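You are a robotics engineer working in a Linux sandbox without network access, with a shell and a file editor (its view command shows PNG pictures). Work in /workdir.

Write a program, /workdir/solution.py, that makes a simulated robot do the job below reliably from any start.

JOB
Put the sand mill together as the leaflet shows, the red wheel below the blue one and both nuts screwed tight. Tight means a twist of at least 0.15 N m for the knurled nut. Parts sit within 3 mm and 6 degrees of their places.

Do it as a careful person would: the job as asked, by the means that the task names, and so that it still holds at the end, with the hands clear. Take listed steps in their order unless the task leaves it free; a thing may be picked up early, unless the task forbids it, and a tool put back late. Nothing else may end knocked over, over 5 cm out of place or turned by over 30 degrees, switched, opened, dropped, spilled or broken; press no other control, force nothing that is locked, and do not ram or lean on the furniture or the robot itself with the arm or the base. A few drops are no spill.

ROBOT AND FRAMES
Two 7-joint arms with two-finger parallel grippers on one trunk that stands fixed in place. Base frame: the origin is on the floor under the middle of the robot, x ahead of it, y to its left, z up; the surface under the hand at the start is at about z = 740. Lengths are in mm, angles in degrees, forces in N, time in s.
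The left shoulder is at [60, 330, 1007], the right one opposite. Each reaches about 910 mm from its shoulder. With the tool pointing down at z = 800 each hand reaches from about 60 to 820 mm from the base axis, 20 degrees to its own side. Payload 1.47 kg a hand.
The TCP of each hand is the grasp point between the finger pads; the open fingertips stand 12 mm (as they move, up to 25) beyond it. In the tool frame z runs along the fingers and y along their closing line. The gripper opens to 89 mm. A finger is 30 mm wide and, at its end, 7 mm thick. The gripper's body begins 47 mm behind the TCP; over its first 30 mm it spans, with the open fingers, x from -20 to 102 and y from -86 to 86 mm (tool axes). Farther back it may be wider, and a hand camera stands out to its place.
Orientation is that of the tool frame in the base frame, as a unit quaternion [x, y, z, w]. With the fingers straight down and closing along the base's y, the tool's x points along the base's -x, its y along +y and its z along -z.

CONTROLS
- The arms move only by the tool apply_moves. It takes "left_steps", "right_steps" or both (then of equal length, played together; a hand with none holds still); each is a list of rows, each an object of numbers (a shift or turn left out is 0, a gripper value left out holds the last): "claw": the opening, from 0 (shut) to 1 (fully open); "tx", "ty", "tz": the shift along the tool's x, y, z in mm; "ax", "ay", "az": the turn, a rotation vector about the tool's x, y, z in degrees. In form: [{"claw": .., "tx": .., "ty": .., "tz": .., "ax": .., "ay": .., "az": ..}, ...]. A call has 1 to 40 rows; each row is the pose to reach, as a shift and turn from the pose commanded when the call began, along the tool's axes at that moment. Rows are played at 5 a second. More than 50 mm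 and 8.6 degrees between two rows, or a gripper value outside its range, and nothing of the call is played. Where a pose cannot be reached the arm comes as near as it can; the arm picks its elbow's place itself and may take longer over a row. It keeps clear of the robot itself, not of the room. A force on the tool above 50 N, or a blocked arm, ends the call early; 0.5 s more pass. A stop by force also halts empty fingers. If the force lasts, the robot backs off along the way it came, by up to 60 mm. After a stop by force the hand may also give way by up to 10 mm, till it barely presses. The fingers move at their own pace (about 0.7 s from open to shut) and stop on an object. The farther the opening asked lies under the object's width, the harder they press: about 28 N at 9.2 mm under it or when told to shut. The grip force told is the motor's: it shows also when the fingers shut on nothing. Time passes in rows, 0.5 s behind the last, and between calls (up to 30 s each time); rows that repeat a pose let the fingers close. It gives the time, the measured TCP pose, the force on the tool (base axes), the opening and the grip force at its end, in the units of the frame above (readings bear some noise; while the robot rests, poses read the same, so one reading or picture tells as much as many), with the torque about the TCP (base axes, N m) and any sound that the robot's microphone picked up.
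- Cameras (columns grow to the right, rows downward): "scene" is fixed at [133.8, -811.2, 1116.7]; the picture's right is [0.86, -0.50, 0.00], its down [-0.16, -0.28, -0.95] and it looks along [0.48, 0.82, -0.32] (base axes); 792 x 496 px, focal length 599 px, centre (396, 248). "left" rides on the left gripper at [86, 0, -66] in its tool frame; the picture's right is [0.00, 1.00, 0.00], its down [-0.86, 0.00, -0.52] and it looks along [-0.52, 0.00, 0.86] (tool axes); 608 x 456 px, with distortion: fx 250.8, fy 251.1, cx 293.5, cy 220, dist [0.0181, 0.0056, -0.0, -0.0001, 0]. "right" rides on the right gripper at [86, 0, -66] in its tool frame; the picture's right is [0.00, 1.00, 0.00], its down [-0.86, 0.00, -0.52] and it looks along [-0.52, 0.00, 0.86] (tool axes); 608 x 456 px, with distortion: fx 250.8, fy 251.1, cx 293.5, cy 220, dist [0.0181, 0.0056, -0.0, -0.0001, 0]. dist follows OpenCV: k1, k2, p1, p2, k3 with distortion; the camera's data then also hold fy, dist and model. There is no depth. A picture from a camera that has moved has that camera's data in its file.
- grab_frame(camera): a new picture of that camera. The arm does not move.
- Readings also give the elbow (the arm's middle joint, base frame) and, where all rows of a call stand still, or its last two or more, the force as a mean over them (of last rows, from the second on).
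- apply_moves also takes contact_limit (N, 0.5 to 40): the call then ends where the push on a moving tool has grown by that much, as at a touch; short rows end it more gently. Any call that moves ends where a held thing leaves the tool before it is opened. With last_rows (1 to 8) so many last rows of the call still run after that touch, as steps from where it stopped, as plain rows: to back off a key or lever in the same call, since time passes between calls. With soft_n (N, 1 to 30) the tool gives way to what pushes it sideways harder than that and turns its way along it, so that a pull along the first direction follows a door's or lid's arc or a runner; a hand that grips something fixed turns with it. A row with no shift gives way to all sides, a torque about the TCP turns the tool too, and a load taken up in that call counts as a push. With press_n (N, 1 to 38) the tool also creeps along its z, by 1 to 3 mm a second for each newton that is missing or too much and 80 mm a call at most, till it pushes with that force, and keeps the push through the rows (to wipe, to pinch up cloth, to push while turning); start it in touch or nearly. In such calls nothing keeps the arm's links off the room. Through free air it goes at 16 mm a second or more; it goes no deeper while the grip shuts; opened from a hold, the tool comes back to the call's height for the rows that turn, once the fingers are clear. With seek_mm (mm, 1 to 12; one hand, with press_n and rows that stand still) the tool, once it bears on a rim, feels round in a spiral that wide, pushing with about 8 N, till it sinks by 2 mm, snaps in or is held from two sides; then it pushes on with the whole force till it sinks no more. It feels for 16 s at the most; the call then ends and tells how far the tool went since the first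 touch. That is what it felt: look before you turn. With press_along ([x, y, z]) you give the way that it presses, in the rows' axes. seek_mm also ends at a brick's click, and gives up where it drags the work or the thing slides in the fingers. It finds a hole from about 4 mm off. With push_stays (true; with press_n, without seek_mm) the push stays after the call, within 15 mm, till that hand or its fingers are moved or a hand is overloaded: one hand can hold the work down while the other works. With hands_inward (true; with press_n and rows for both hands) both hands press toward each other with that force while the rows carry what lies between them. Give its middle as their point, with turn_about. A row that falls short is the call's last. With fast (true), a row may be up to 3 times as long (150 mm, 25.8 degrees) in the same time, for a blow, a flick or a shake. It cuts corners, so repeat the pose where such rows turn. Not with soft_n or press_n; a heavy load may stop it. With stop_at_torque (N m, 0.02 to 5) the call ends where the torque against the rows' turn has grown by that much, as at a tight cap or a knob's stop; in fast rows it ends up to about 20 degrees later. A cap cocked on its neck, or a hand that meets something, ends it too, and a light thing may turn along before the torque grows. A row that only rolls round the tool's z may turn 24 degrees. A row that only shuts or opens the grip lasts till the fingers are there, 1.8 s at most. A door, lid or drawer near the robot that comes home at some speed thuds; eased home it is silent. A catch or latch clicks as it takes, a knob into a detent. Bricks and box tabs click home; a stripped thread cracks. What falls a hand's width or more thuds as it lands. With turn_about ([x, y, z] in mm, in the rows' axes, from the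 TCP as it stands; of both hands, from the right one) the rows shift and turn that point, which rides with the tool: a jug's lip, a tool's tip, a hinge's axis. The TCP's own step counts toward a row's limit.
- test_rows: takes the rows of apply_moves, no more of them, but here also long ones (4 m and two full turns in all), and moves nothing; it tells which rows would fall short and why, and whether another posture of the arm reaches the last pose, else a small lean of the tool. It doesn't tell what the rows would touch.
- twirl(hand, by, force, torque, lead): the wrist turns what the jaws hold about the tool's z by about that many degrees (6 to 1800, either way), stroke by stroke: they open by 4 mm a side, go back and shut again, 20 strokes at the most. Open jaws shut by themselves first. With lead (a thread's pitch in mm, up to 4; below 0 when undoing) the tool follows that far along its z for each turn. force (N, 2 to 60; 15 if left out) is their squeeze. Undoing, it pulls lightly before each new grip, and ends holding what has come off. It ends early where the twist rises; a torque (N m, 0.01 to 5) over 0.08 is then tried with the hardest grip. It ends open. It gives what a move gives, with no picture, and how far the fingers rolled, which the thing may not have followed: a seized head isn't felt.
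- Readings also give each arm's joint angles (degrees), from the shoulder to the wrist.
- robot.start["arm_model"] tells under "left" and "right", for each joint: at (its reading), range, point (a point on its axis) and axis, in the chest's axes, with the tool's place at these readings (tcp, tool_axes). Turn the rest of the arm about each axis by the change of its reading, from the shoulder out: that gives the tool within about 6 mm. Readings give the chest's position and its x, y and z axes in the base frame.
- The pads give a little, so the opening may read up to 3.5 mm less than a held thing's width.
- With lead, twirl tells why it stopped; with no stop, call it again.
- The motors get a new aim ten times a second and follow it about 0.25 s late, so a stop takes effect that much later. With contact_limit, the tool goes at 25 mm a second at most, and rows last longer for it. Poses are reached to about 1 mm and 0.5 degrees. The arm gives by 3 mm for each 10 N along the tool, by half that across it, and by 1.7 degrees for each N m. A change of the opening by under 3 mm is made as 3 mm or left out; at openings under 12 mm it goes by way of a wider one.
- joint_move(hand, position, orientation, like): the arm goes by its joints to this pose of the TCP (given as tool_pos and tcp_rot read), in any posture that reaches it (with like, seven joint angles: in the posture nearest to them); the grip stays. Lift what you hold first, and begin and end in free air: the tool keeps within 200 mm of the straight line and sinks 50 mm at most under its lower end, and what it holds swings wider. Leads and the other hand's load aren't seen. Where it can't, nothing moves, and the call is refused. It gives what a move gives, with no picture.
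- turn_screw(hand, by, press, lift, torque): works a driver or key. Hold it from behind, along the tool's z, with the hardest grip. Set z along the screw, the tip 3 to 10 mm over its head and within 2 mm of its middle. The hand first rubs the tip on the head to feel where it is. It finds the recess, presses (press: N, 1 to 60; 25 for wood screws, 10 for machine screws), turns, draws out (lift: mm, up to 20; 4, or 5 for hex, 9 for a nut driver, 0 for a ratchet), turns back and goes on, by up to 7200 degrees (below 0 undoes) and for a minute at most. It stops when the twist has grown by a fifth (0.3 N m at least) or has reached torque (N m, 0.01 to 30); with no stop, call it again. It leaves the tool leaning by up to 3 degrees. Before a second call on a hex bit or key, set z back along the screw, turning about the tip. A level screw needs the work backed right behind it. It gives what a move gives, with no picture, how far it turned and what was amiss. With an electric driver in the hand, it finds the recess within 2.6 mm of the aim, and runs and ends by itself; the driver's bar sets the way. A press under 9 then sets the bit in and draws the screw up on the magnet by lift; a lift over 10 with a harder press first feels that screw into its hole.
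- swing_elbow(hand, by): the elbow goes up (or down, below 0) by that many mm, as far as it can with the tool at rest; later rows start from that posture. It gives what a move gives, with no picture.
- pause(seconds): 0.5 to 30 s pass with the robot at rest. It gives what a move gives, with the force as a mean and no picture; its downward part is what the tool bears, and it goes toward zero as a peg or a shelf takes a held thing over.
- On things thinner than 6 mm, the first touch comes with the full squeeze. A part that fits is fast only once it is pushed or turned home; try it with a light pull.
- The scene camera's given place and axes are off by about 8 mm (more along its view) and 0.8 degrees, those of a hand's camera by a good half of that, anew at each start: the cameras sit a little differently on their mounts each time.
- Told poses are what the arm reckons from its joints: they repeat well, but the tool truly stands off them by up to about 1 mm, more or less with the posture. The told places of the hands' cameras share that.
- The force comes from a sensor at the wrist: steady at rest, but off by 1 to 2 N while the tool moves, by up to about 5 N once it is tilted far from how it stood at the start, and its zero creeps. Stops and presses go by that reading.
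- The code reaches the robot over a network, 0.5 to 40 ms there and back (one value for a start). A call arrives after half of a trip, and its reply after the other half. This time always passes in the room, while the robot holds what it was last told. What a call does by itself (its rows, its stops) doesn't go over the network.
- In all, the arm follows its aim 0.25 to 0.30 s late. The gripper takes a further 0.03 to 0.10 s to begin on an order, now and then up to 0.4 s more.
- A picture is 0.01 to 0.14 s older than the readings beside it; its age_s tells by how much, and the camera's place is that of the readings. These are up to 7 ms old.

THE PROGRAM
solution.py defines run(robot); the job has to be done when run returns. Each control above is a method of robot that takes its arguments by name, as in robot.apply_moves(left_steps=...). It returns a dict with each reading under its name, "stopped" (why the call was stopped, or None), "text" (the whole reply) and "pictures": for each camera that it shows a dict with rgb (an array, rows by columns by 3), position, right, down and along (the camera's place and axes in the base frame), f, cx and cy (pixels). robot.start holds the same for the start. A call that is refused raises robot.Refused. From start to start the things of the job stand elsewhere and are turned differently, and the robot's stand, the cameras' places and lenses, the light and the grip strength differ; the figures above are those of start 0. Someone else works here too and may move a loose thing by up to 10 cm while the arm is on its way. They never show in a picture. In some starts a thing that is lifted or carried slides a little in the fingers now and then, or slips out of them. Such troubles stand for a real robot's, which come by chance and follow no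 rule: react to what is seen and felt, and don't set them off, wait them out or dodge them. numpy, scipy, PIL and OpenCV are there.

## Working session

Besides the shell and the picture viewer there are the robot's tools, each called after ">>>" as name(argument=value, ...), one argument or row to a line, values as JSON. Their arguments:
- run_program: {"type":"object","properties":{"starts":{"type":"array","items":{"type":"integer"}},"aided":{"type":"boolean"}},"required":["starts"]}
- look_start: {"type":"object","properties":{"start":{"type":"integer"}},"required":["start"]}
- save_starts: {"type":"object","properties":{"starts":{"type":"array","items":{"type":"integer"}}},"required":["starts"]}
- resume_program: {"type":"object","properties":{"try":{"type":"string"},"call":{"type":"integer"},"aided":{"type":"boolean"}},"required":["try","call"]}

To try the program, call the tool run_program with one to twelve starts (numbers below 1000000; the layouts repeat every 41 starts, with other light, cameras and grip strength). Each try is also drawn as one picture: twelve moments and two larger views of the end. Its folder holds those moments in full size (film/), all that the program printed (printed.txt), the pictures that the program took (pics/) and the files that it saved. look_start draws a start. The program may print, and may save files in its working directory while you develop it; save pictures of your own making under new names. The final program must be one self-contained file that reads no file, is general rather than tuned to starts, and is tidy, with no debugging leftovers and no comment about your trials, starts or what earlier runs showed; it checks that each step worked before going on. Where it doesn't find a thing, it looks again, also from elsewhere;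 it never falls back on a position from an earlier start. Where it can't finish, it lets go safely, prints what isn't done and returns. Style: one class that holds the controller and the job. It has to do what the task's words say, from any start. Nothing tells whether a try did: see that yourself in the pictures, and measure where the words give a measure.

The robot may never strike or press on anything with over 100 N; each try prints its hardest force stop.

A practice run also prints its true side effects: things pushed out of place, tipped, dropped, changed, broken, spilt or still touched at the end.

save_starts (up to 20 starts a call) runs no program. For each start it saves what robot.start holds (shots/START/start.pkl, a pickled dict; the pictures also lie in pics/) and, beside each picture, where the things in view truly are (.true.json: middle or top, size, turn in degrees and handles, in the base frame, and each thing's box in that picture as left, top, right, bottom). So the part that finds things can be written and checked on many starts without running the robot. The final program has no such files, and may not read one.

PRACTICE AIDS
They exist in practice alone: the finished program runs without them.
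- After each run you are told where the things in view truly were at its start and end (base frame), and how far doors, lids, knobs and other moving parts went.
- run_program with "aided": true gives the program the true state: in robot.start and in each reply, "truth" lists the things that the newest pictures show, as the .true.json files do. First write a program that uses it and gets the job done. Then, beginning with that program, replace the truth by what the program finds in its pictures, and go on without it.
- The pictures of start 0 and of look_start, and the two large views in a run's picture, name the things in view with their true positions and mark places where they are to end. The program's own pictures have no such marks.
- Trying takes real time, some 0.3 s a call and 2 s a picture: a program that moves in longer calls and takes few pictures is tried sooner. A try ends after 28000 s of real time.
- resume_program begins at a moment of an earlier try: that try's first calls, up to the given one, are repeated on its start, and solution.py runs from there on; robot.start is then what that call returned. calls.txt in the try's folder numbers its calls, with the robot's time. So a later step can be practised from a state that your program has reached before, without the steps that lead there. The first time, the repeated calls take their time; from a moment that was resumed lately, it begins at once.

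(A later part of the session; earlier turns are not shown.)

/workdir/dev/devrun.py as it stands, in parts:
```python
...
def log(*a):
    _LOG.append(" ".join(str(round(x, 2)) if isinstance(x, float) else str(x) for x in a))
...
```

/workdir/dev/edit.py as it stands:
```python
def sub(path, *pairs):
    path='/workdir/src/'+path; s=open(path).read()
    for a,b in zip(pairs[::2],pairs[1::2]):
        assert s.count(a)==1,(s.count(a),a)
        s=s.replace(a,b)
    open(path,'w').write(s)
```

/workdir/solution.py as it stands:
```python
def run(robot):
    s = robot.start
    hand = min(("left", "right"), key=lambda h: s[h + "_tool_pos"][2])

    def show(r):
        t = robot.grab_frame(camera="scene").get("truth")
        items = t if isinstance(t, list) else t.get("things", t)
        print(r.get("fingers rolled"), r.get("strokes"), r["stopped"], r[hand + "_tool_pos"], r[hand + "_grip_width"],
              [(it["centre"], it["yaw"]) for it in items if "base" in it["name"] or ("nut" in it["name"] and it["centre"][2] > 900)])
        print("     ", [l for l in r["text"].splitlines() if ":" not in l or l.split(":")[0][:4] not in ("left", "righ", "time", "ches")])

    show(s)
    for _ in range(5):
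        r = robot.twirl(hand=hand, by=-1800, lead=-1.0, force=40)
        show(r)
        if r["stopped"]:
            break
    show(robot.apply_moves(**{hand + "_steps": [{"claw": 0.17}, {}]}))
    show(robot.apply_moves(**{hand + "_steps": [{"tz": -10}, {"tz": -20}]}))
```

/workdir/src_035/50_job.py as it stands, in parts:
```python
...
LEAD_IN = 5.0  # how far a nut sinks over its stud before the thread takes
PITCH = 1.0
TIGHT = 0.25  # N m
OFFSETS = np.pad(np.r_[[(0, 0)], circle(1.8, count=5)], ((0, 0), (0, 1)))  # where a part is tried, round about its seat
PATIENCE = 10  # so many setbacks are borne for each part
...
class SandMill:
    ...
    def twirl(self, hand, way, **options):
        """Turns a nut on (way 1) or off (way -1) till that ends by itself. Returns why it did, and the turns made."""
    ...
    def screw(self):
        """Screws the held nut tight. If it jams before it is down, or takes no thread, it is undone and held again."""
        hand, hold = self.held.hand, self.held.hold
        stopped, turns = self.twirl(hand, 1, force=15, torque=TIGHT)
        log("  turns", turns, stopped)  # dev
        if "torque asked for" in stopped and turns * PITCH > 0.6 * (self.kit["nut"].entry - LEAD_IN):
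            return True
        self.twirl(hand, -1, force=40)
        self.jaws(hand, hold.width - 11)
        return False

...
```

>>> resume_program(
  try="037_start162",
  call=223,
  aided=true,
)

```text
start 162: the program ran to its end; ended at 695 s after 11 calls; force stops 0; side effects: mill nut0 is still touched; picture: runs/043_start162/film.png
truly, at the start (base frame, mm): mill base middle [701.0, 13.0, 751.0], turned 1.0 degrees; catch tub middle [471.0, -153.0, 755.0], turned -92.0 degrees; mill side middle [692.0, 215.0, 847.0], turned -90.0 degrees; mill side middle [692.0, 145.0, 847.0], turned -90.0 degrees; paddle wheel middle [454.0, -19.0, 768.0], turned -121.0 degrees; paddle wheel middle [620.0, 292.0, 768.0], turned -108.0 degrees; mill bridge middle [623.0, -308.0, 761.0], turned -86.0 degrees; mill funnel middle [513.0, -341.0, 771.0], turned 112.0 degrees; mill sieve middle [574.0, -145.0, 750.0], turned 41.0 degrees; knurled nut middle [522.0, -440.0, 746.0], turned 76.0 degrees; knurled nut middle [685.0, -352.0, 746.0], turned -172.0 degrees
truly, at the end (base frame, mm): mill base middle [605.0, 23.0, 751.0], turned 1.0 degrees; catch tub middle [605.0, 13.0, 772.0], turned -89.0 degrees; mill side middle [647.0, 23.0, 848.0], turned 1.0 degrees; mill side middle [563.0, 21.0, 848.0], turned 1.0 degrees; paddle wheel middle [607.0, -7.0, 824.0], turned 1.0 degrees; paddle wheel middle [605.0, 35.0, 884.0], turned 1.0 degrees; mill bridge middle [604.0, 40.0, 932.0], turned 0.0 degrees; mill funnel middle [513.0, -341.0, 771.0], turned 112.0 degrees; mill sieve middle [574.0, -145.0, 750.0], turned 41.0 degrees; knurled nut middle [561.0, 59.0, 974.0], turned 47.0 degrees; knurled nut middle [685.0, -352.0, 746.0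], turned -172.0 degrees; leaflet middle [908.0, -146.0, 873.0], turned -91.0 degrees
900.0 6 None [561.4, 57.6, 963.6] 38.5 [([606.0, 23.0, 751.0], 1.0), ([563.0, 58.0, 944.0], 68.0)]
      ['fingers rolled: 900.0', 'strokes: 6']
-1030.0 6 None [562.1, 58.1, 968.0] 38.5 [([606.0, 23.0, 751.0], 1.0), ([563.0, 58.0, 946.0], 17.0)]
      ['fingers rolled: -1030.0', 'strokes: 6']
-750.0 5 None [560.6, 59.3, 973.5] 38.5 [([605.0, 23.0, 751.0], 1.0), ([563.0, 58.0, 949.0], 47.0)]
      ['fingers rolled: -750.0', 'strokes: 5']
-360.0 3 it has come off its thread and is still held [561.7, 58.9, 979.8] 25.3 [([605.0, 23.0, 751.0], 1.0), ([561.0, 59.0, 955.0], 47.0)]
      ['fingers rolled: -360.0', 'strokes: 3', 'stopped: it has come off its thread and is still held']
None None None [561.8, 58.9, 979.7] 25.3 [([605.0, 23.0, 751.0], 1.0), ([561.0, 59.0, 955.0], 47.0)]
      []
None None None [561.4, 59.3, 999.2] 25.3 [([605.0, 23.0, 751.0], 1.0), ([561.0, 59.0, 974.0], 47.0)]
      []
```

```bash
cd /workdir && cp -r src src_037 && cd dev && python3 - <<'EOF'
from edit import sub
sub('50_job.py', '''TIGHT = 0.25  # N m
''', '''TWISTS = (0.08, 0.22)  # N m, for a snug and then a tight nut; in one go the whole mill might turn along
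''', '''        stopped, turns = self.twirl(hand, 1, force=15, torque=TIGHT)
        log("  turns", turns, stopped)  # dev
        if "torque asked for" in stopped and turns * PITCH > 0.6 * (self.kit["nut"].entry - LEAD_IN):
''', '''        stops, turns = zip(*(self.twirl(hand, 1, force=15, torque=twist) for twist in TWISTS))
        log("  turns", turns, stops)  # dev
        if "torque asked for" in stops[-1] and sum(turns) * PITCH > 0.6 * (self.kit["nut"].entry - LEAD_IN):
''')
EOF
cd .. && grep -n "TIGHT\|TWISTS" src/*.py; ./build.sh
```

```text
src/50_job.py:11:TWISTS = (0.08, 0.22)  # N m, for a snug and then a tight nut; in one go the whole mill might turn along
src/50_job.py:524:        stops, turns = zip(*(self.twirl(hand, 1, force=15, torque=twist) for twist in TWISTS))
1899 solution.py
```

>>> run_program(
  starts=[159,161,162,164,155,145],
)

```text
start 159: the program ran to its end; ended at 830 s after 313 calls; force stops 0; side effects: none; picture: runs/044_start159/film.png
truly, at the start (base frame, mm): mill base middle [637.0, -63.0, 751.0], turned -4.0 degrees; catch tub middle [783.0, -402.0, 755.0], turned 41.0 degrees; mill side middle [642.0, 215.0, 847.0], turned -90.0 degrees; mill side middle [642.0, 145.0, 847.0], turned -90.0 degrees; paddle wheel middle [515.0, 110.0, 768.0], turned -8.0 degrees; paddle wheel middle [420.0, -14.0, 768.0], turned -46.0 degrees; mill bridge middle [570.0, -298.0, 763.0], turned -81.0 degrees; mill funnel middle [679.0, -240.0, 771.0], turned 12.0 degrees; mill sieve middle [403.0, -250.0, 750.0], turned 104.0 degrees; knurled nut middle [853.0, -250.0, 746.0], turned 68.0 degrees; knurled nut middle [629.0, -480.0, 746.0], turned 85.0 degrees
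truly, at the end (base frame, mm): mill base middle [577.0, -48.0, 751.0], turned -4.0 degrees; catch tub middle [575.0, -58.0, 772.0], turned -4.0 degrees; mill side middle [618.0, -52.0, 847.0], turned -5.0 degrees; mill side middle [535.0, -46.0, 847.0], turned -4.0 degrees; paddle wheel middle [574.0, -78.0, 824.0], turned 176.0 degrees; paddle wheel middle [577.0, -36.0, 884.0], turned -4.0 degrees; mill bridge middle [577.0, -31.0, 932.0], turned -4.0 degrees
The sand mill is built, and both nuts are tight.
t 830.4 cpu 66 pics 73

start 161: the program ran to its end; ended at 802 s after 314 calls; force stops 0; side effects: none; picture: runs/044_start161/film.png
truly, at the start (base frame, mm): mill base middle [345.0, 94.0, 751.0], turned -102.0 degrees; catch tub middle [512.0, -440.0, 755.0], turned 21.0 degrees; mill side middle [542.0, 265.0, 847.0], turned -90.0 degrees; mill side middle [542.0, 195.0, 847.0], turned -90.0 degrees; paddle wheel middle [537.0, 102.0, 768.0], turned 30.0 degrees; paddle wheel middle [331.0, -89.0, 768.0], turned -134.0 degrees; mill bridge middle [461.0, -205.0, 763.0], turned -88.0 degrees; mill funnel middle [543.0, -75.0, 771.0], turned 38.0 degrees; mill sieve middle [356.0, -244.0, 750.0], turned 179.0 degrees; knurled nut middle [564.0, 9.0, 746.0], turned -18.0 degrees; knurled nut middle [291.0, -273.0, 746.0], turned -125.0 degrees; leaflet middle [826.0, -90.0, 873.0], turned -102.0 degrees
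truly, at the end (base frame, mm): mill base middle [349.0, 94.0, 751.0], turned -102.0 degrees; catch tub middle [339.0, 97.0, 772.0], turned 78.0 degrees; mill side middle [340.0, 54.0, 848.0], turned -102.0 degrees; mill side middle [357.0, 135.0, 848.0], turned -101.0 degrees; paddle wheel middle [320.0, 100.0, 824.0], turned -102.0 degrees; paddle wheel middle [361.0, 92.0, 884.0], turned 78.0 degrees; mill bridge middle [365.0, 91.0, 932.0], turned -102.0 degrees; mill funnel middle [351.0, 94.0, 954.0], turned -76.0 degrees; mill sieve middle [350.0, 94.0, 986.0], turned 178.0 degrees; knurled nut middle [376.0, 47.0, 943.0], turned 17.0 degrees; knurled nut middle [392.0, 127.0, 943.0], turned -70.0 degrees
The sand mill is built, and both nuts are tight.
t 802.3 cpu 58 pics 79

start 162: the program ran to its end; ended at 854 s after 317 calls; force stops 0; side effects: none; picture: runs/044_start162/film.png
truly, at the start (base frame, mm): mill base middle [701.0, 13.0, 751.0], turned 1.0 degrees; catch tub middle [471.0, -153.0, 755.0], turned -92.0 degrees; mill side middle [692.0, 215.0, 847.0], turned -90.0 degrees; mill side middle [692.0, 145.0, 847.0], turned -90.0 degrees; paddle wheel middle [454.0, -19.0, 768.0], turned -121.0 degrees; paddle wheel middle [620.0, 292.0, 768.0], turned -108.0 degrees; mill bridge middle [623.0, -308.0, 761.0], turned -86.0 degrees; mill funnel middle [513.0, -341.0, 771.0], turned 112.0 degrees; mill sieve middle [574.0, -145.0, 750.0], turned 41.0 degrees; knurled nut middle [522.0, -440.0, 746.0], turned 76.0 degrees; knurled nut middle [685.0, -352.0, 746.0], turned -172.0 degrees
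truly, at the end (base frame, mm): mill base middle [606.0, 23.0, 751.0], turned 1.0 degrees; catch tub middle [606.0, 14.0, 772.0], turned -89.0 degrees; mill side middle [647.0, 23.0, 847.0], turned 0.0 degrees; mill side middle [565.0, 22.0, 847.0], turned 0.0 degrees; paddle wheel middle [607.0, -7.0, 824.0], turned 1.0 degrees; paddle wheel middle [605.0, 36.0, 884.0], turned -179.0 degrees; mill bridge middle [607.0, 40.0, 932.0], turned 0.0 degrees; mill funnel middle [606.0, 25.0, 954.0], turned -144.0 degrees; mill sieve middle [606.0, 25.0, 986.0], turned 58.0 degrees; knurled nut middle [647.0, 60.0, 943.0], turned 170.0 degrees; knurled nut middle [565.0, 58.0, 943.0], turned 175.0 degrees
The sand mill is built, and both nuts are tight.
t 854.3 cpu 66 pics 79

start 164: the program ran to its end; ended at 942 s after 365 calls; force stops 0; side effects: none; picture: runs/044_start164/film.png
truly, at the start (base frame, mm): mill base middle [633.0, 14.0, 751.0], turned 100.0 degrees; catch tub middle [426.0, -205.0, 755.0], turned 44.0 degrees; mill side middle [642.0, 265.0, 847.0], turned -90.0 degrees; mill side middle [642.0, 195.0, 847.0], turned -90.0 degrees; paddle wheel middle [419.0, 118.0, 768.0], turned 110.0 degrees; paddle wheel middle [410.0, -47.0, 768.0], turned -1.0 degrees; mill bridge middle [568.0, -206.0, 763.0], turned -86.0 degrees; mill funnel middle [609.0, -341.0, 777.0], turned -64.0 degrees; mill sieve middle [468.0, -296.0, 750.0], turned -69.0 degrees; knurled nut middle [760.0, -19.0, 746.0], turned 10.0 degrees; knurled nut middle [449.0, -418.0, 746.0], turned 125.0 degrees
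truly, at the end (base frame, mm): mill base middle [589.0, 31.0, 751.0], turned 99.0 degrees; catch tub middle [598.0, 33.0, 772.0], turned 9.0 degrees; mill side middle [583.0, 72.0, 847.0], turned 99.0 degrees; mill side middle [596.0, -9.0, 847.0], turned 99.0 degrees; paddle wheel middle [618.0, 35.0, 824.0], turned 100.0 degrees; paddle wheel middle [577.0, 29.0, 884.0], turned 100.0 degrees; mill bridge middle [572.0, 29.0, 932.0], turned 100.0 degrees; mill funnel middle [588.0, 31.0, 954.0], turned 45.0 degrees; mill sieve middle [588.0, 31.0, 986.0], turned 30.0 degrees; knurled nut middle [547.0, 67.0, 943.0], turned 140.0 degrees; knurled nut middle [560.0, -15.0, 943.0], turned 45.0 degrees
Setback: the nut 2 has slipped out of the fingers
Setback: something is in the way of the left hand
The sand mill is built, and both nuts are tight.
t 942.0 cpu 71 pics 95

start 155: the program ran to its end; ended at 800 s after 298 calls; force stops 0; side effects: none; picture: runs/044_start155/film.png
truly, at the start (base frame, mm): mill base middle [521.0, 60.0, 751.0], turned 92.0 degrees; catch tub middle [681.0, -89.0, 755.0], turned -155.0 degrees; mill side middle [642.0, 365.0, 847.0], turned -90.0 degrees; mill side middle [642.0, 295.0, 847.0], turned -90.0 degrees; paddle wheel middle [411.0, 216.0, 768.0], turned 78.0 degrees; paddle wheel middle [585.0, 466.0, 768.0], turned 17.0 degrees; mill bridge middle [568.0, -146.0, 763.0], turned -83.0 degrees; mill funnel middle [746.0, -235.0, 771.0], turned 123.0 degrees; mill sieve middle [451.0, -268.0, 750.0], turned 66.0 degrees; knurled nut middle [713.0, 5.0, 746.0], turned -51.0 degrees; knurled nut middle [603.0, -360.0, 746.0], turned 43.0 degrees
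truly, at the end (base frame, mm): mill base middle [517.0, 64.0, 751.0], turned 92.0 degrees; catch tub middle [526.0, 65.0, 772.0], turned -178.0 degrees; mill side middle [516.0, 105.0, 848.0], turned 92.0 degrees; mill side middle [519.0, 23.0, 847.0], turned 92.0 degrees; paddle wheel middle [547.0, 65.0, 824.0], turned 92.0 degrees; paddle wheel middle [504.0, 63.0, 884.0], turned -88.0 degrees; mill bridge middle [500.0, 64.0, 932.0], turned 92.0 degrees; mill funnel middle [516.0, 64.0, 954.0], turned 142.0 degrees; mill sieve middle [516.0, 65.0, 986.0], turned -98.0 degrees; knurled nut middle [482.0, 22.0, 943.0], turned -125.0 degrees; knurled nut middle [480.0, 104.0, 943.0], turned -95.0 degrees
The sand mill is built, and both nuts are tight.
t 800.0 cpu 52 pics 71

start 145: the program ran to its end; ended at 754 s after 280 calls; force stops 0; side effects: none; picture: runs/044_start145/film.png
truly, at the start (base frame, mm): mill base middle [679.0, -29.0, 751.0], turned -25.0 degrees; catch tub middle [755.0, -256.0, 755.0], turned -136.0 degrees; mill side middle [692.0, 215.0, 847.0], turned -90.0 degrees; mill side middle [692.0, 145.0, 847.0], turned -90.0 degrees; paddle wheel middle [452.0, 2.0, 768.0], turned -34.0 degrees; paddle wheel middle [497.0, 194.0, 774.0], turned 171.0 degrees; mill bridge middle [620.0, -260.0, 763.0], turned -87.0 degrees; mill funnel middle [626.0, -443.0, 771.0], turned -103.0 degrees; mill sieve middle [515.0, -202.0, 750.0], turned -61.0 degrees; knurled nut middle [684.0, -270.0, 746.0], turned -35.0 degrees; knurled nut middle [738.0, -167.0, 746.0], turned -110.0 degrees
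truly, at the end (base frame, mm): mill base middle [576.0, -26.0, 751.0], turned -25.0 degrees; catch tub middle [572.0, -35.0, 772.0], turned 65.0 degrees; mill side middle [613.0, -44.0, 847.0], turned -25.0 degrees; mill side middle [538.0, -10.0, 847.0], turned -25.0 degrees; paddle wheel middle [563.0, -54.0, 824.0], turned -24.0 degrees; paddle wheel middle [581.0, -15.0, 884.0], turned 156.0 degrees; mill bridge middle [583.0, -11.0, 932.0], turned -24.0 degrees; mill funnel middle [577.0, -25.0, 954.0], turned -30.0 degrees; mill sieve middle [577.0, -26.0, 986.0], turned -145.0 degrees; knurled nut middle [553.0, 23.0, 943.0], turned 106.0 degrees; knurled nut middle [628.0, -11.0, 943.0], turned 32.0 degrees
The sand mill is built, and both nuts are tight.
t 753.7 cpu 52 pics 69
```

View /workdir/runs/044_start159/film.png

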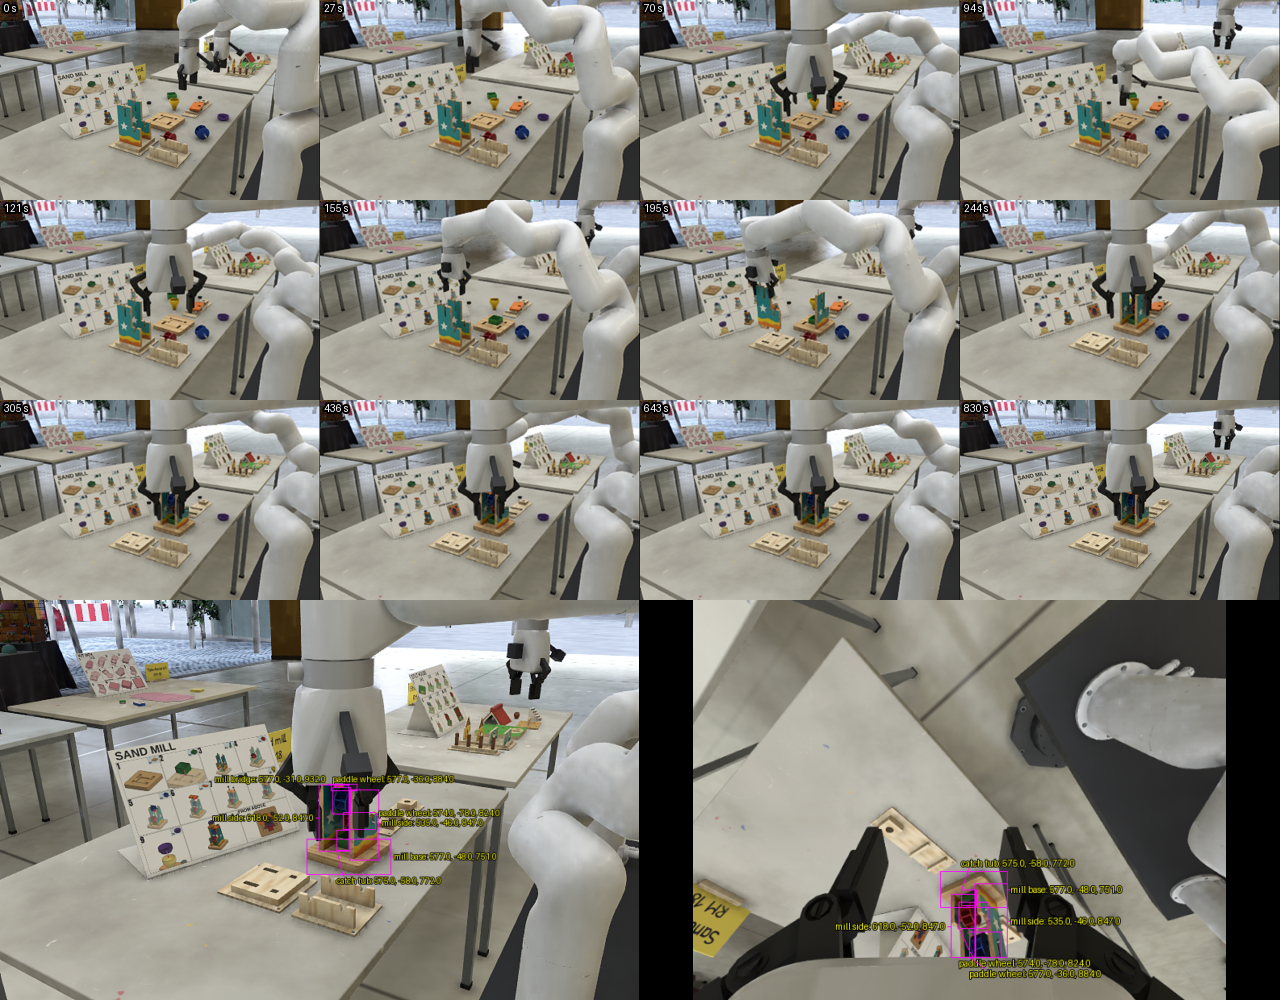

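```bash
cd /workdir && for s in 159 161; do echo == $s; grep -B9 pause runs/037_start$s/calls.txt | tr '\n' ';'; echo; ls runs/037_start$s/pics | grep png | tr '\n' ' ' | cut -c1-1500; echo; done; grep -h "  turns" runs/044_start*/log.txt; grep -B14 "SETBACK something" runs/044_start164/log.txt | cut -c1-260
```

```text
== 159
54 125.4 s joint_move;55 127.7 s joint_move;56 128.9 s joint_move;57 128.9 s grab_frame;58 129.8 s apply_moves;59 134.1 s apply_moves;60 135.3 s apply_moves;61 136.5 s apply_moves;62 137.7 s apply_moves;63 138.7 s pause;
000_left.png 000_right.png 000_scene.png 008_left.png 010_left.png 013_left.png 016_left.png 018_left.png 022_right.png 024_right.png 027_right.png 030_right.png 032_right.png 035_right.png 037_right.png 040_right.png 046_left.png 048_left.png 051_left.png 058_right.png 067_right.png 072_right.png 083_left.png 086_left.png 088_left.png 091_left.png 093_left.png 097_right.png 099_right.png 101_right.png 104_right.png 106_right.png 110_right.png 115_right.png 119_right.png 121_right.png 127_right.png 131_left.png 137_left.png 141_left.png 143_left.png 152_left.png 157_left.png 162_left.png 167_left.png 169_left.png 176_left.png 181_right.png 187_right.png 191_right.png 194_right.png 199_right.png 204_right.png 210_right.png 215_right.png 218_right.png 228_right.png 233_right.png 238_right.png 241_right.png 243_right.png 254_right.png 258_right.png 263_right.png 268_right.png 276_right.png 282_right.png 285_right.png 287_right.png 290_right.png 303_right.png 307_right.png 312_right.png 316_right.png 318_right.png 321_right.png 334_right.png 339_right.png 342_right.png 344_right.png 349_right.png 353_right.png 358_right.png 361_right.png 363_right.png 370_right.png 373_right.png 376_right.png 379_right.png 

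== 161
105 206.3 s apply_moves;106 207.3 s joint_move;107 209.4 s joint_move;108 209.4 s grab_frame;109 210.3 s apply_moves;110 214.7 s apply_moves;111 215.8 s apply_moves;112 216.9 s apply_moves;113 218.8 s apply_moves;114 219.8 s pause;--;152 293.0 s apply_moves;153 293.7 s apply_moves;154 294.4 s apply_moves;155 295.2 s apply_moves;156 295.9 s apply_moves;157 298.5 s apply_moves;158 299.6 s apply_moves;159 300.8 s apply_moves;160 300.8 s grab_frame;161 302.2 s pause;
000_left.png 000_right.png 000_scene.png 008_left.png 010_left.png 013_left.png 016_left.png 018_left.png 022_right.png 024_right.png 027_right.png 030_right.png 032_right.png 035_right.png 037_right.png 040_right.png 045_left.png 047_left.png 050_left.png 055_right.png 062_right.png 067_right.png 069_right.png 076_right.png 083_left.png 089_left.png 092_left.png 094_left.png 100_left.png 104_left.png 110_left.png 114_left.png 117_left.png 127_left.png 131_left.png 140_left.png 142_left.png 145_left.png 147_left.png 149_left.png 153_right.png 155_right.png 157_right.png 159_right.png 162_right.png 165_right.png 171_right.png 177_right.png 179_right.png 189_right.png 195_left.png 197_left.png 199_left.png 202_left.png 204_left.png 207_right.png 209_right.png 211_right.png 214_right.png 216_right.png 220_right.png 225_right.png 228_right.png 230_right.png 240_right.png 245_right.png 250_right.png 254_right.png 256_right.png 267_right.png 271_right.png 277_right.png 280_right.png 282_right.png 284_right.png 294_right.png 299_right.png 304_right.png 307_right.png 309_right.png 329_right.png 334_right.png 337_right.png 339_right.png 359_left.png 364_left.png 367_left.png 369_left.png 374_left.png 378_right.png 383_right.png 387_right.png 389_right.png 394_right.png 397_left.png 399_left.png 401_left.png 

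  turns (5.9527777777777775, 0.005555555555555556) ('the twist at the wrist rose to the torque asked for', 'the twist at the wrist rose to the torque asked for')
  turns (5.980555555555555, 0.002777777777777778) ('the twist at the wrist rose to the torque asked for', 'the twist at the wrist rose to the torque asked for')
  turns (5.947222222222222, 0.027777777777777776) ('the twist at the wrist rose to the torque asked for', 'the twist at the wrist rose to the torque asked for')
  turns (5.9111111111111105, 0.058333333333333334) ('the twist at the wrist rose to the torque asked for', 'the twist at the wrist rose to the torque asked for')
  turns (5.972222222222223, 0.002777777777777778) ('the twist at the wrist rose to the torque asked for', 'the twist at the wrist rose to the torque asked for')
  turns (5.930555555555555, 0.0) ('the twist at the wrist rose to the torque asked for', 'the twist at the wrist rose to the torque asked for')
  turns (5.8694444444444445, 0.002777777777777778) ('the twist at the wrist rose to the torque asked for', 'the twist at the wrist rose to the torque asked for')
  turns (5.872222222222222, 0.075) ('the twist at the wrist rose to the torque asked for', 'the twist at the wrist rose to the torque asked for')
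  turns (6.008333333333333, 0.005555555555555556) ('the twist at the wrist rose to the torque asked for', 'the twist at the wrist rose to the torque asked for')
  turns (5.9, 0.06111111111111111) ('the twist at the wrist rose to the torque asked for', 'the twist at the wrist rose to the torque asked for')
  turns (5.9222222222222225, 0.002777777777777778) ('the twist at the wrist rose to the torque asked for', 'the twist at the wrist rose to the torque asked for')
  turns (5.944444444444445, 0.002777777777777778) ('the twist at the wrist rose to the torque asked for', 'the twist at the wrist rose to the torque asked for')
found nut 2 [503.41 -43.27 740.     0.    -0.     1.19] 0.9
plan nut 2 left 13.93 [502.36 -43.58 770.5  -22.56 158.56   3.98] [ 430.28  -91.06  770.5  -131.89  101.2    23.26] False
  #242 566.3s cpu47 apply_moves l n2  pos[300.3, 499.9, 1089.6] q[-36, -36, 1, 128, 0, 87, 94] F[0.0, 0.1, 0.3] M[0.0, 0.01, 0.0] w35.3/0.1  miss[ 0.3 -0.1 -0.4][-0.05 -0.1  -0.16]
  #243 571.9s cpu47 joint_move r n0  pos[300.0, -500.2, 1089.8] q[-37, -36, 1, 128, 0, 87, 94] F[0.5, -1.5, 0.2] M[0.26, 0.07, 0.03] w14.3/0.0  miss[ 0.  -0.2 -0.2][-0.15  0.06  0.05]
  #244 576.5s cpu47 joint_move l n0  pos[431.6, -2.3, 911.7] q[45, 4, 3, 125, -26, 45, -98] F[0.1, 0.3, 0.2] M[-0.04, 0.03, 0.0] w35.3/0.1  miss[-0.48 -0.1  -0.48][ 0.04 -0.    0.16]
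  #245 577.8s cpu47 joint_move l n0  pos[484.5, -48.8, 821.8] q[45, 25, 2, 113, -31, 38, -93] F[-0.3, 0.1, 0.1] M[-0.02, -0.03, 0.0] w35.3/0.0  miss[ 0.21  0.03 -0.38][0.13 0.01 0.29]
  #246 look left v64 view-aim [ 0.21  0.03 -0.38] [0.13 0.04 0.15]
   follow 1.0 1.0 [0.33 0.24 0.02]
  sight [0.33 0.24 0.02] [-0.04  0.01 -7.67] 1.0
  collar 0.9778571 50.55
  #247 578.8s cpu47 apply_moves l n2  pos[484.1, -46.0, 822.5] q[43, 23, 3, 115, -32, 34, -100] F[-0.1, 0.1, 0.3] M[-0.02, 0.01, 0.0] w35.3/0.0  miss[ 0.02 -0.07  0.3 ][ 0.26 -0.09  0.13]
  #248 583.4s cpu47 apply_moves l n19 {'contact_limit': 6} pos[499.7, -44.0, 771.9] q[42, 31, 1, 113, -36, 28, -98] F[-1.7, -0.3, -0.6] M[-0.04, 0.07, 0.04] w34.6/0.1 stopped in row 19 (left hand): the force on the tool changed by as much as was asked; the com
     TEXT ["stopped in row 19 (left hand): the force on the tool changed by as much as was asked; the commanded pose now lies on the row's line, as far along as the tool got"] miss[-2.97 -0.83  1.39][0.24 0.13 0.13]
  #249 585.0s cpu47 apply_moves l n5  pos[486.1, -44.5, 823.7] q[41, 23, 4, 116, -33, 33, -101] F[-0.1, 0.2, 0.4] M[-0.02, 0.02, 0.0] w35.3/0.0  miss[2.02 1.43 1.5 ][ 0.1  -0.11 -0.25]
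SETBACK something is in the way of the left hand
```

```bash
cd /workdir && grep -n twirl runs/044_start159/calls.txt; cat > dev/x_meas.py <<'EOF'
def run(robot):
    s = robot.start
    hand = min(("left", "right"), key=lambda h: s[h + "_tool_pos"][2])
    print(s["text"][:1200])
    if s[hand + "_tool_pos"][2] < 900:
        for cam in (hand, "scene"):
            t = robot.grab_frame(camera=cam).get("truth")
            items = t if isinstance(t, list) else t.get("things", t)
            print([(it["name"], it["centre"], it["yaw"], it["tilt"]) for it in items if "tub" in it["name"] or "wheel" in it["name"]])
        print(robot.pause(seconds=1)[hand + "_grip_width"])
        return
    move = lambda rows: robot.apply_moves(**{hand + "_steps": rows})
    zero = s[hand + "_ft_torque"][2]
    move([{"claw": 0.0}, {}])
    print([round(move([{"az": 1.0}, {"az": 1.0}])[hand + "_ft_torque"][2] - zero, 2) for k in range(6)])
EOF
cp dev/x_meas.py solution.py
```

```text
229:229 435.5 s twirl
230:230 495.8 s twirl
231:231 529.7 s twirl
232:232 541.9 s twirl
255:255 642.8 s twirl
256:256 703.1 s twirl
257:257 736.7 s twirl
258:258 748.3 s twirl
```

>>> resume_program(
  try="037_start159",
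  call=60,
  aided=true,
)

```text
start 159: the program ran to its end; ended at 137 s after 3 calls; force stops 0; side effects: none; picture: runs/045_start159/film.png
truly, at the start (base frame, mm): mill base middle [637.0, -63.0, 751.0], turned -4.0 degrees; catch tub middle [783.0, -402.0, 755.0], turned 41.0 degrees; mill side middle [642.0, 215.0, 847.0], turned -90.0 degrees; mill side middle [642.0, 145.0, 847.0], turned -90.0 degrees; paddle wheel middle [515.0, 110.0, 768.0], turned -8.0 degrees; paddle wheel middle [420.0, -14.0, 768.0], turned -46.0 degrees; mill bridge middle [570.0, -298.0, 763.0], turned -81.0 degrees; mill funnel middle [679.0, -240.0, 771.0], turned 12.0 degrees; mill sieve middle [403.0, -250.0, 750.0], turned 104.0 degrees; knurled nut middle [853.0, -250.0, 746.0], turned 68.0 degrees; knurled nut middle [629.0, -480.0, 746.0], turned 85.0 degrees
truly, at the end (base frame, mm): mill base middle [580.0, -52.0, 751.0], turned -4.0 degrees; catch tub middle [771.0, -330.0, 755.0], turned 42.0 degrees; mill side middle [642.0, 215.0, 847.0], turned -90.0 degrees; mill side middle [642.0, 145.0, 847.0], turned -90.0 degrees; paddle wheel middle [515.0, 110.0, 768.0], turned -8.0 degrees; paddle wheel middle [420.0, -14.0, 768.0], turned -46.0 degrees; mill bridge middle [570.0, -298.0, 763.0], turned -81.0 degrees; mill funnel middle [679.0, -240.0, 771.0], turned 12.0 degrees; mill sieve middle [403.0, -250.0, 750.0], turned 104.0 degrees; knurled nut middle [853.0, -250.0, 746.0], turned 68.0 degrees; knurled nut middle [629.0, -480.0, 746.0], turned 85.0 degrees
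time_s: 135.3
left_tool_pos: [300.7, 499.4, 1089.8]
left_tcp_rot: [0.425, 0.905, 0.0, 0.001]
left_ft_force: [-0.2, -0.2, -0.4]
left_mean force: [-0.09, -0.04, -0.18]
left_ft_torque: [0.03, -0.02, 0.0]
left_grip_width: 88.7
left_finger_force: 0.0
left_joint angles: [-35.8, -35.7, 0.4, 128.5, 0.3, 87.1, 94.2]
left_elbow: [-43.8, 255.1, 1276.0]
right_tool_pos: [783.2, -403.9, 774.0]
right_tcp_rot: [0.909, -0.408, 0.079, 0.035]
right_ft_force: [-0.3, 0.3, -0.2]
right_mean force: [-0.19, 0.27, -0.15]
right_ft_torque: [-0.05, -0.04, 0.0]
right_grip_width: 43.2
right_finger_force: 0.1
right_joint angles: [-3.1, 61.4, -1.6, 56.7, -6.7, 55.0, 48.1]
right_elbow: [342.1, -347.0, 1101.1]
right joints allow a turn about the tool's z of: [140.0, -240.0]
chest position: [0.0, 0.1, 1007.0]
chest axes: [[1.0, 0.0, 0.0], [0.0, 1.0, 0.0], [0.0, 0.0, 1.0]]
[('catch tub', [771.0, -330.0, 755.0], 42.0, 0), ('paddle wheel', [515.0, 110.0, 768.0], -8.0, 6), ('paddle wheel', [420.0, -14.0, 768.0], -46.0, 6)]
[('catch tub', [771.0, -330.0, 755.0], 42.0, 0), ('paddle wheel', [515.0, 110.0, 768.0], -8.0, 6), ('paddle wheel', [420.0, -14.0, 768.0], -46.0, 6)]
43.2
```

>>> resume_program(
  try="037_start161",
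  call=111,
  aided=true,
)

```text
start 161: the program ran to its end; ended at 217 s after 3 calls; force stops 0; side effects: none; picture: runs/046_start161/film.png
truly, at the start (base frame, mm): mill base middle [345.0, 94.0, 751.0], turned -102.0 degrees; catch tub middle [512.0, -440.0, 755.0], turned 21.0 degrees; mill side middle [542.0, 265.0, 847.0], turned -90.0 degrees; mill side middle [542.0, 195.0, 847.0], turned -90.0 degrees; paddle wheel middle [537.0, 102.0, 768.0], turned 30.0 degrees; paddle wheel middle [331.0, -89.0, 768.0], turned -134.0 degrees; mill bridge middle [461.0, -205.0, 763.0], turned -88.0 degrees; mill funnel middle [543.0, -75.0, 771.0], turned 38.0 degrees; mill sieve middle [356.0, -244.0, 750.0], turned 179.0 degrees; knurled nut middle [564.0, 9.0, 746.0], turned -18.0 degrees; knurled nut middle [291.0, -273.0, 746.0], turned -125.0 degrees; leaflet middle [826.0, -90.0, 873.0], turned -102.0 degrees
truly, at the end (base frame, mm): mill base middle [348.0, 95.0, 751.0], turned -102.0 degrees; catch tub middle [338.0, 97.0, 772.0], turned 78.0 degrees; mill side middle [339.0, 54.0, 847.0], turned -102.0 degrees; mill side middle [355.0, 135.0, 847.0], turned -102.0 degrees; paddle wheel middle [487.0, 53.0, 768.0], turned 103.0 degrees; paddle wheel middle [331.0, -89.0, 768.0], turned -134.0 degrees; mill bridge middle [461.0, -205.0, 763.0], turned -88.0 degrees; mill funnel middle [543.0, -75.0, 771.0], turned 38.0 degrees; mill sieve middle [356.0, -244.0, 750.0], turned 179.0 degrees; knurled nut middle [564.0, 9.0, 746.0], turned -18.0 degrees; knurled nut middle [291.0, -273.0, 746.0], turned -125.0 degrees; leaflet middle [826.0, -90.0, 873.0], turned -102.0 degrees
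time_s: 215.8
left_tool_pos: [536.7, 101.6, 802.9]
left_tcp_rot: [0.866, -0.501, -0.001, -0.003]
left_ft_force: [-0.3, -0.1, 0.3]
left_mean force: [-0.26, -0.07, 0.27]
left_ft_torque: [0.01, -0.04, 0.0]
left_grip_width: 21.1
left_finger_force: 0.0
left_joint angles: [25.4, 24.0, 0.3, 114.2, -0.7, 42.0, -33.9]
left_elbow: [211.1, 258.0, 1253.0]
right_tool_pos: [299.8, -500.0, 1089.3]
right_tcp_rot: [-0.424, 0.906, 0.001, 0.002]
right_ft_force: [0.3, 0.5, -0.1]
right_mean force: [0.25, 0.46, -0.21]
right_ft_torque: [-0.07, 0.05, -0.02]
right_grip_width: 63.2
right_finger_force: 0.1
right_joint angles: [-36.1, -35.6, 0.4, 128.5, 0.4, 87.1, 94.0]
right_elbow: [-43.0, -254.2, 1276.2]
left joints allow a turn about the tool's z of: [180.0, -250.0]
chest position: [0.1, 0.1, 1007.1]
chest axes: [[1.0, 0.0, 0.0], [0.0, 1.0, 0.0], [0.0, 0.0, 1.0]]
[('catch tub', [338.0, 97.0, 772.0], 78.0, 0), ('paddle wheel', [487.0, 53.0, 768.0], 103.0, 170), ('paddle wheel', [331.0, -89.0, 768.0], -134.0, 6)]
[('catch tub', [338.0, 97.0, 772.0], 78.0, 0), ('paddle wheel', [487.0, 53.0, 768.0], 103.0, 170), ('paddle wheel', [331.0, -89.0, 768.0], -134.0, 6)]
21.1
```

>>> resume_program(
  try="044_start159",
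  call=258,
)

```text
start 159: the program ran to its end; ended at 755 s after 7 calls; force stops 0; side effects: mill nut1 is still touched; picture: runs/047_start159/film.png
truly, at the start (base frame, mm): mill base middle [637.0, -63.0, 751.0], turned -4.0 degrees; catch tub middle [783.0, -402.0, 755.0], turned 41.0 degrees; mill side middle [642.0, 215.0, 847.0], turned -90.0 degrees; mill side middle [642.0, 145.0, 847.0], turned -90.0 degrees; paddle wheel middle [515.0, 110.0, 768.0], turned -8.0 degrees; paddle wheel middle [420.0, -14.0, 768.0], turned -46.0 degrees; mill bridge middle [570.0, -298.0, 763.0], turned -81.0 degrees; mill funnel middle [679.0, -240.0, 771.0], turned 12.0 degrees; mill sieve middle [403.0, -250.0, 750.0], turned 104.0 degrees; knurled nut middle [853.0, -250.0, 746.0], turned 68.0 degrees; knurled nut middle [629.0, -480.0, 746.0], turned 85.0 degrees
truly, at the end (base frame, mm): mill base middle [577.0, -48.0, 751.0], turned -4.0 degrees; catch tub middle [575.0, -58.0, 772.0], turned -4.0 degrees; mill side middle [618.0, -52.0, 847.0], turned -5.0 degrees; mill side middle [535.0, -46.0, 847.0], turned -4.0 degrees; paddle wheel middle [573.0, -78.0, 824.0], turned 176.0 degrees; paddle wheel middle [577.0, -36.0, 884.0], turned -4.0 degrees; mill bridge middle [577.0, -31.0, 932.0], turned -4.0 degrees; mill funnel middle [679.0, -240.0, 771.0], turned 12.0 degrees; mill sieve middle [403.0, -250.0, 750.0], turned 104.0 degrees; knurled nut middle [538.0, -10.0, 943.0], turned 20.0 degrees; knurled nut middle [621.0, -16.0, 943.0], turned 5.0 degrees; leaflet middle [919.0, 54.0, 873.0], turned -111.0 degrees
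time_s: 748.3
left_tool_pos: [300.3, 499.8, 1089.9]
left_tcp_rot: [0.423, 0.906, 0.0, 0.0]
left_ft_force: [-0.1, 0.0, 0.2]
left_mean force: [-0.1, -0.17, 0.35]
left_ft_torque: [0.02, -0.04, 0.0]
left_grip_width: 40.8
left_finger_force: 0.0
left_joint angles: [-34.9, -35.6, -0.3, 128.4, -0.2, 87.2, 94.8]
left_elbow: [-44.8, 257.1, 1276.0]
right_tool_pos: [621.8, -17.3, 966.5]
right_tcp_rot: [0.998, -0.062, -0.002, 0.0]
right_ft_force: [0.0, 0.1, 0.0]
right_mean force: [0.06, 0.22, -0.12]
right_ft_torque: [-0.02, 0.0, 0.01]
right_grip_width: 38.4
right_finger_force: 0.1
right_joint angles: [26.7, 36.6, 3.8, 65.8, -2.2, 77.9, 37.3]
right_elbow: [252.1, -230.0, 1211.1]
chest position: [0.0, 0.1, 1007.0]
chest axes: [[1.0, 0.0, 0.0], [0.0, 1.0, 0.0], [0.0, 0.0, 1.0]]
fingers rolled: 0.0
strokes: 2
stopped: the twist at the wrist rose to the torque asked for
[0.21, 0.21, 0.23, 0.26, 0.27, 0.26]
```

```bash
cd /workdir && grep -E "twirl" -A1 runs/044_start159/log.txt | cut -c1-260
```

```text
  #229 435.5s cpu46 twirl r n0 {'by': 1800, 'lead': 1.0, 'force': 15, 'torque': 0.08} pos[538.7, -10.9, 968.4] q[40, 21, -8, 90, 4, 70, 156] F[0.0, 0.1, 0.0] M[-0.02, 0.01, 0.0] w38.4/0.0 
     TEXT ['fingers rolled: 1020.0', 'strokes: 7']
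  #230 495.8s cpu46 twirl r n0 {'by': 1800, 'lead': 1.0, 'force': 15, 'torque': 0.08} pos[539.2, -11.4, 966.9] q[39, 20, -6, 91, 2, 68, 157] F[0.0, -0.1, 0.1] M[0.01, 0.0, 0.0] w38.4/0.2 
     TEXT ['fingers rolled: 900.0', 'strokes: 6']
  #231 529.7s cpu46 twirl r n0 {'by': 1800, 'lead': 1.0, 'force': 15, 'torque': 0.08} pos[538.4, -11.5, 966.7] q[20, 21, 16, 91, -6, 69, -10] F[0.0, 0.1, 0.3] M[-0.02, 0.01, 0.0] w38.4/0.1 the twist at the wrist rose to the torque asked for
     TEXT ['fingers rolled: 230.0', 'strokes: 4', 'stopped: the twist at the wrist rose to the torque asked for']
  #232 541.9s cpu46 twirl r n0 {'by': 1800, 'lead': 1.0, 'force': 15, 'torque': 0.22} pos[538.0, -11.6, 967.0] q[22, 21, 14, 91, -6, 69, 2] F[-0.1, 0.3, 0.1] M[-0.04, -0.01, 0.0] w38.4/0.0 the twist at the wrist rose to the torque asked for
     TEXT ['fingers rolled: 1.0', 'strokes: 2', 'stopped: the twist at the wrist rose to the torque asked for']
--
  #255 642.8s cpu55 twirl r n0 {'by': 1800, 'lead': 1.0, 'force': 15, 'torque': 0.08} pos[621.8, -17.0, 967.5] q[40, 38, -18, 65, 12, 79, 157] F[0.1, 0.2, 0.1] M[-0.03, 0.01, 0.01] w38.8/0.1 
     TEXT ['fingers rolled: 1030.0', 'strokes: 7']
  #256 703.1s cpu55 twirl r n0 {'by': 1800, 'lead': 1.0, 'force': 15, 'torque': 0.08} pos[622.6, -16.6, 966.6] q[40, 38, -17, 66, 10, 78, 159] F[0.0, 0.6, 0.1] M[-0.09, 0.0, 0.01] w38.8/0.1 
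     TEXT ['fingers rolled: 900.0', 'strokes: 6']
  #257 736.7s cpu55 twirl r n0 {'by': 1800, 'lead': 1.0, 'force': 15, 'torque': 0.08} pos[621.8, -17.2, 966.4] q[26, 37, 5, 66, -3, 78, 33] F[0.0, 0.3, 0.0] M[-0.05, 0.0, 0.01] w39.3/0.1 the twist at the wrist rose to the torque asked for
     TEXT ['fingers rolled: 205.0', 'strokes: 4', 'stopped: the twist at the wrist rose to the torque asked for']
  #258 748.3s cpu55 twirl r n0 {'by': 1800, 'lead': 1.0, 'force': 15, 'torque': 0.22} pos[621.9, -17.2, 966.4] q[27, 37, 4, 66, -2, 78, 37] F[0.0, 0.1, 0.0] M[-0.02, 0.0, 0.01] w38.4/0.0 the twist at the wrist rose to the torque asked for
     TEXT ['fingers rolled: 0.0', 'strokes: 2', 'stopped: the twist at the wrist rose to the torque asked for']
```

```bash
cd /workdir && cat > dev/x_meas2.py <<'EOF'
import numpy as np
from scipy.spatial.transform import Rotation


def run(robot):
    s = robot.start
    hand = "right"
    move = lambda rows, **o: robot.apply_moves(**{hand + "_steps": rows}, **o)
    R = Rotation.from_quat(s[hand + "_tcp_rot"]).as_matrix()
    row = lambda d: dict(zip(("tx", "ty", "tz"), (R.T @ np.array(d, float)).tolist()))
    d = np.array([538.0, -11.6, 967.0]) - s[hand + "_tool_pos"]
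    move([row((0, 0, 20)), row((0, 0, 40)), row(d * 0.33 + (0, 0, 40)), row(d * 0.66 + (0, 0, 40)), row(d + (0, 0, 40))])
    r = move([row((0, 0, -5 * k)) for k in range(1, 9)], contact_limit=6)
    print(r[hand + "_tool_pos"], r["stopped"])
    zero = r[hand + "_ft_torque"][2]
    print(move([{"claw": 0.0}, {}])[hand + "_grip_width"])
    print([round(move([{"az": 1.0}, {"az": 1.0}])[hand + "_ft_torque"][2] - zero, 2) for k in range(6)])
EOF
cp dev/x_meas2.py solution.py
```

```text
(no output)
```

>>> resume_program(
  try="044_start159",
  call=258,
)

```text
start 159: the program ran to its end; ended at 759 s after 9 calls; force stops 0; side effects: mill nut0 is still touched; picture: runs/048_start159/film.png
truly, at the start (base frame, mm): mill base middle [637.0, -63.0, 751.0], turned -4.0 degrees; catch tub middle [783.0, -402.0, 755.0], turned 41.0 degrees; mill side middle [642.0, 215.0, 847.0], turned -90.0 degrees; mill side middle [642.0, 145.0, 847.0], turned -90.0 degrees; paddle wheel middle [515.0, 110.0, 768.0], turned -8.0 degrees; paddle wheel middle [420.0, -14.0, 768.0], turned -46.0 degrees; mill bridge middle [570.0, -298.0, 763.0], turned -81.0 degrees; mill funnel middle [679.0, -240.0, 771.0], turned 12.0 degrees; mill sieve middle [403.0, -250.0, 750.0], turned 104.0 degrees; knurled nut middle [853.0, -250.0, 746.0], turned 68.0 degrees; knurled nut middle [629.0, -480.0, 746.0], turned 85.0 degrees
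truly, at the end (base frame, mm): mill base middle [577.0, -48.0, 751.0], turned -4.0 degrees; catch tub middle [575.0, -58.0, 772.0], turned -4.0 degrees; mill side middle [618.0, -52.0, 848.0], turned -5.0 degrees; mill side middle [535.0, -47.0, 848.0], turned -4.0 degrees; paddle wheel middle [573.0, -79.0, 824.0], turned 176.0 degrees; paddle wheel middle [577.0, -36.0, 884.0], turned -4.0 degrees; mill bridge middle [577.0, -31.0, 932.0], turned -4.0 degrees; mill sieve middle [403.0, -250.0, 750.0], turned 104.0 degrees; knurled nut middle [538.0, -10.0, 944.0], turned 19.0 degrees; knurled nut middle [621.0, -16.0, 944.0], turned 8.0 degrees; leaflet middle [919.0, 54.0, 873.0], turned -111.0 degrees
[537.7, -11.4, 966.4] None
26.0
[0.18, 0.18, 0.19, 0.18, 0.2, 0.13]
```

```bash
cd /workdir && python3 - <<'EOF'
s = open('dev/x_meas2.py').read()
s = s[:s.index("    zero =")] + '''    r = robot.twirl(hand=hand, by=1800, lead=1.0, force=15, torque=0.22)
    print(r["fingers rolled"], r["strokes"], r["stopped"])
'''
open('solution.py', 'w').write(s)
EOF
```

```text
(no output)
```

>>> resume_program(
  try="044_start159",
  call=258,
)

```text
start 159: the program ran to its end; ended at 765 s after 3 calls; force stops 0; side effects: none; picture: runs/049_start159/film.png
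truly, at the start (base frame, mm): mill base middle [637.0, -63.0, 751.0], turned -4.0 degrees; catch tub middle [783.0, -402.0, 755.0], turned 41.0 degrees; mill side middle [642.0, 215.0, 847.0], turned -90.0 degrees; mill side middle [642.0, 145.0, 847.0], turned -90.0 degrees; paddle wheel middle [515.0, 110.0, 768.0], turned -8.0 degrees; paddle wheel middle [420.0, -14.0, 768.0], turned -46.0 degrees; mill bridge middle [570.0, -298.0, 763.0], turned -81.0 degrees; mill funnel middle [679.0, -240.0, 771.0], turned 12.0 degrees; mill sieve middle [403.0, -250.0, 750.0], turned 104.0 degrees; knurled nut middle [853.0, -250.0, 746.0], turned 68.0 degrees; knurled nut middle [629.0, -480.0, 746.0], turned 85.0 degrees
truly, at the end (base frame, mm): mill base middle [576.0, -48.0, 751.0], turned -4.0 degrees; catch tub middle [575.0, -58.0, 772.0], turned -4.0 degrees; mill side middle [618.0, -52.0, 847.0], turned -5.0 degrees; mill side middle [535.0, -46.0, 847.0], turned -4.0 degrees; paddle wheel middle [573.0, -78.0, 824.0], turned 176.0 degrees; paddle wheel middle [577.0, -36.0, 884.0], turned -4.0 degrees; mill bridge middle [577.0, -31.0, 932.0], turned -4.0 degrees; mill sieve middle [403.0, -250.0, 750.0], turned 104.0 degrees; knurled nut middle [538.0, -10.0, 943.0], turned 24.0 degrees; knurled nut middle [621.0, -16.0, 943.0], turned 8.0 degrees; leaflet middle [919.0, 54.0, 873.0], turned -111.0 degrees
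[537.7, -11.4, 966.4] None
12.0 2 the twist at the wrist rose to the torque asked for
```

```bash
cd /workdir && python3 - <<'EOF'
s = open('dev/x_meas2.py').read()
s = s[:s.index("    zero =")] + '''
    def yaw():
        t = robot.grab_frame(camera=hand).get("truth")
        items = t if isinstance(t, list) else t.get("things", t)
        nut = [it["yaw"] for it in items if "nut" in it["name"] and abs(it["centre"][0] - 538) < 15]
        return (nut + [999])[0] - [it["yaw"] for it in items if "bridge" in it["name"]][0]

    twirl = lambda t: robot.twirl(hand=hand, by=1800, lead=1.0, force=15, torque=t)
    print("as left", yaw())
    for k in range(4):
        r = twirl(0.22)
        print("again", r["fingers rolled"], yaw())
    for k in range(6):
        move([{"claw": 0.0}, {}])
        move([{"az": -8 * j} for j in range(1, 6 + k)])
        r = move([{"claw": 0.43}, {}])
        a = yaw()
        twirl(0.08)
        b = yaw()
        r = twirl(0.22)
        print("loose", a, "snug", b, "tight", yaw(), r["fingers rolled"])
    zero = r[hand + "_ft_torque"][2]
    move([{"claw": 0.0}, {}])
    move([{"az": -8 * j} for j in range(1, 6)])
    for k in range(22):
        r = move([{"az": 2.0}, {"az": 2.0}])
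        print(f'{yaw():.0f}:{r[hand + "_ft_torque"][2] - zero:.2f}', end=" ")
'''
open('solution.py', 'w').write(s)
open('dev/x_meas3.py', 'w').write(s)
EOF
```

```text
(no output)
```

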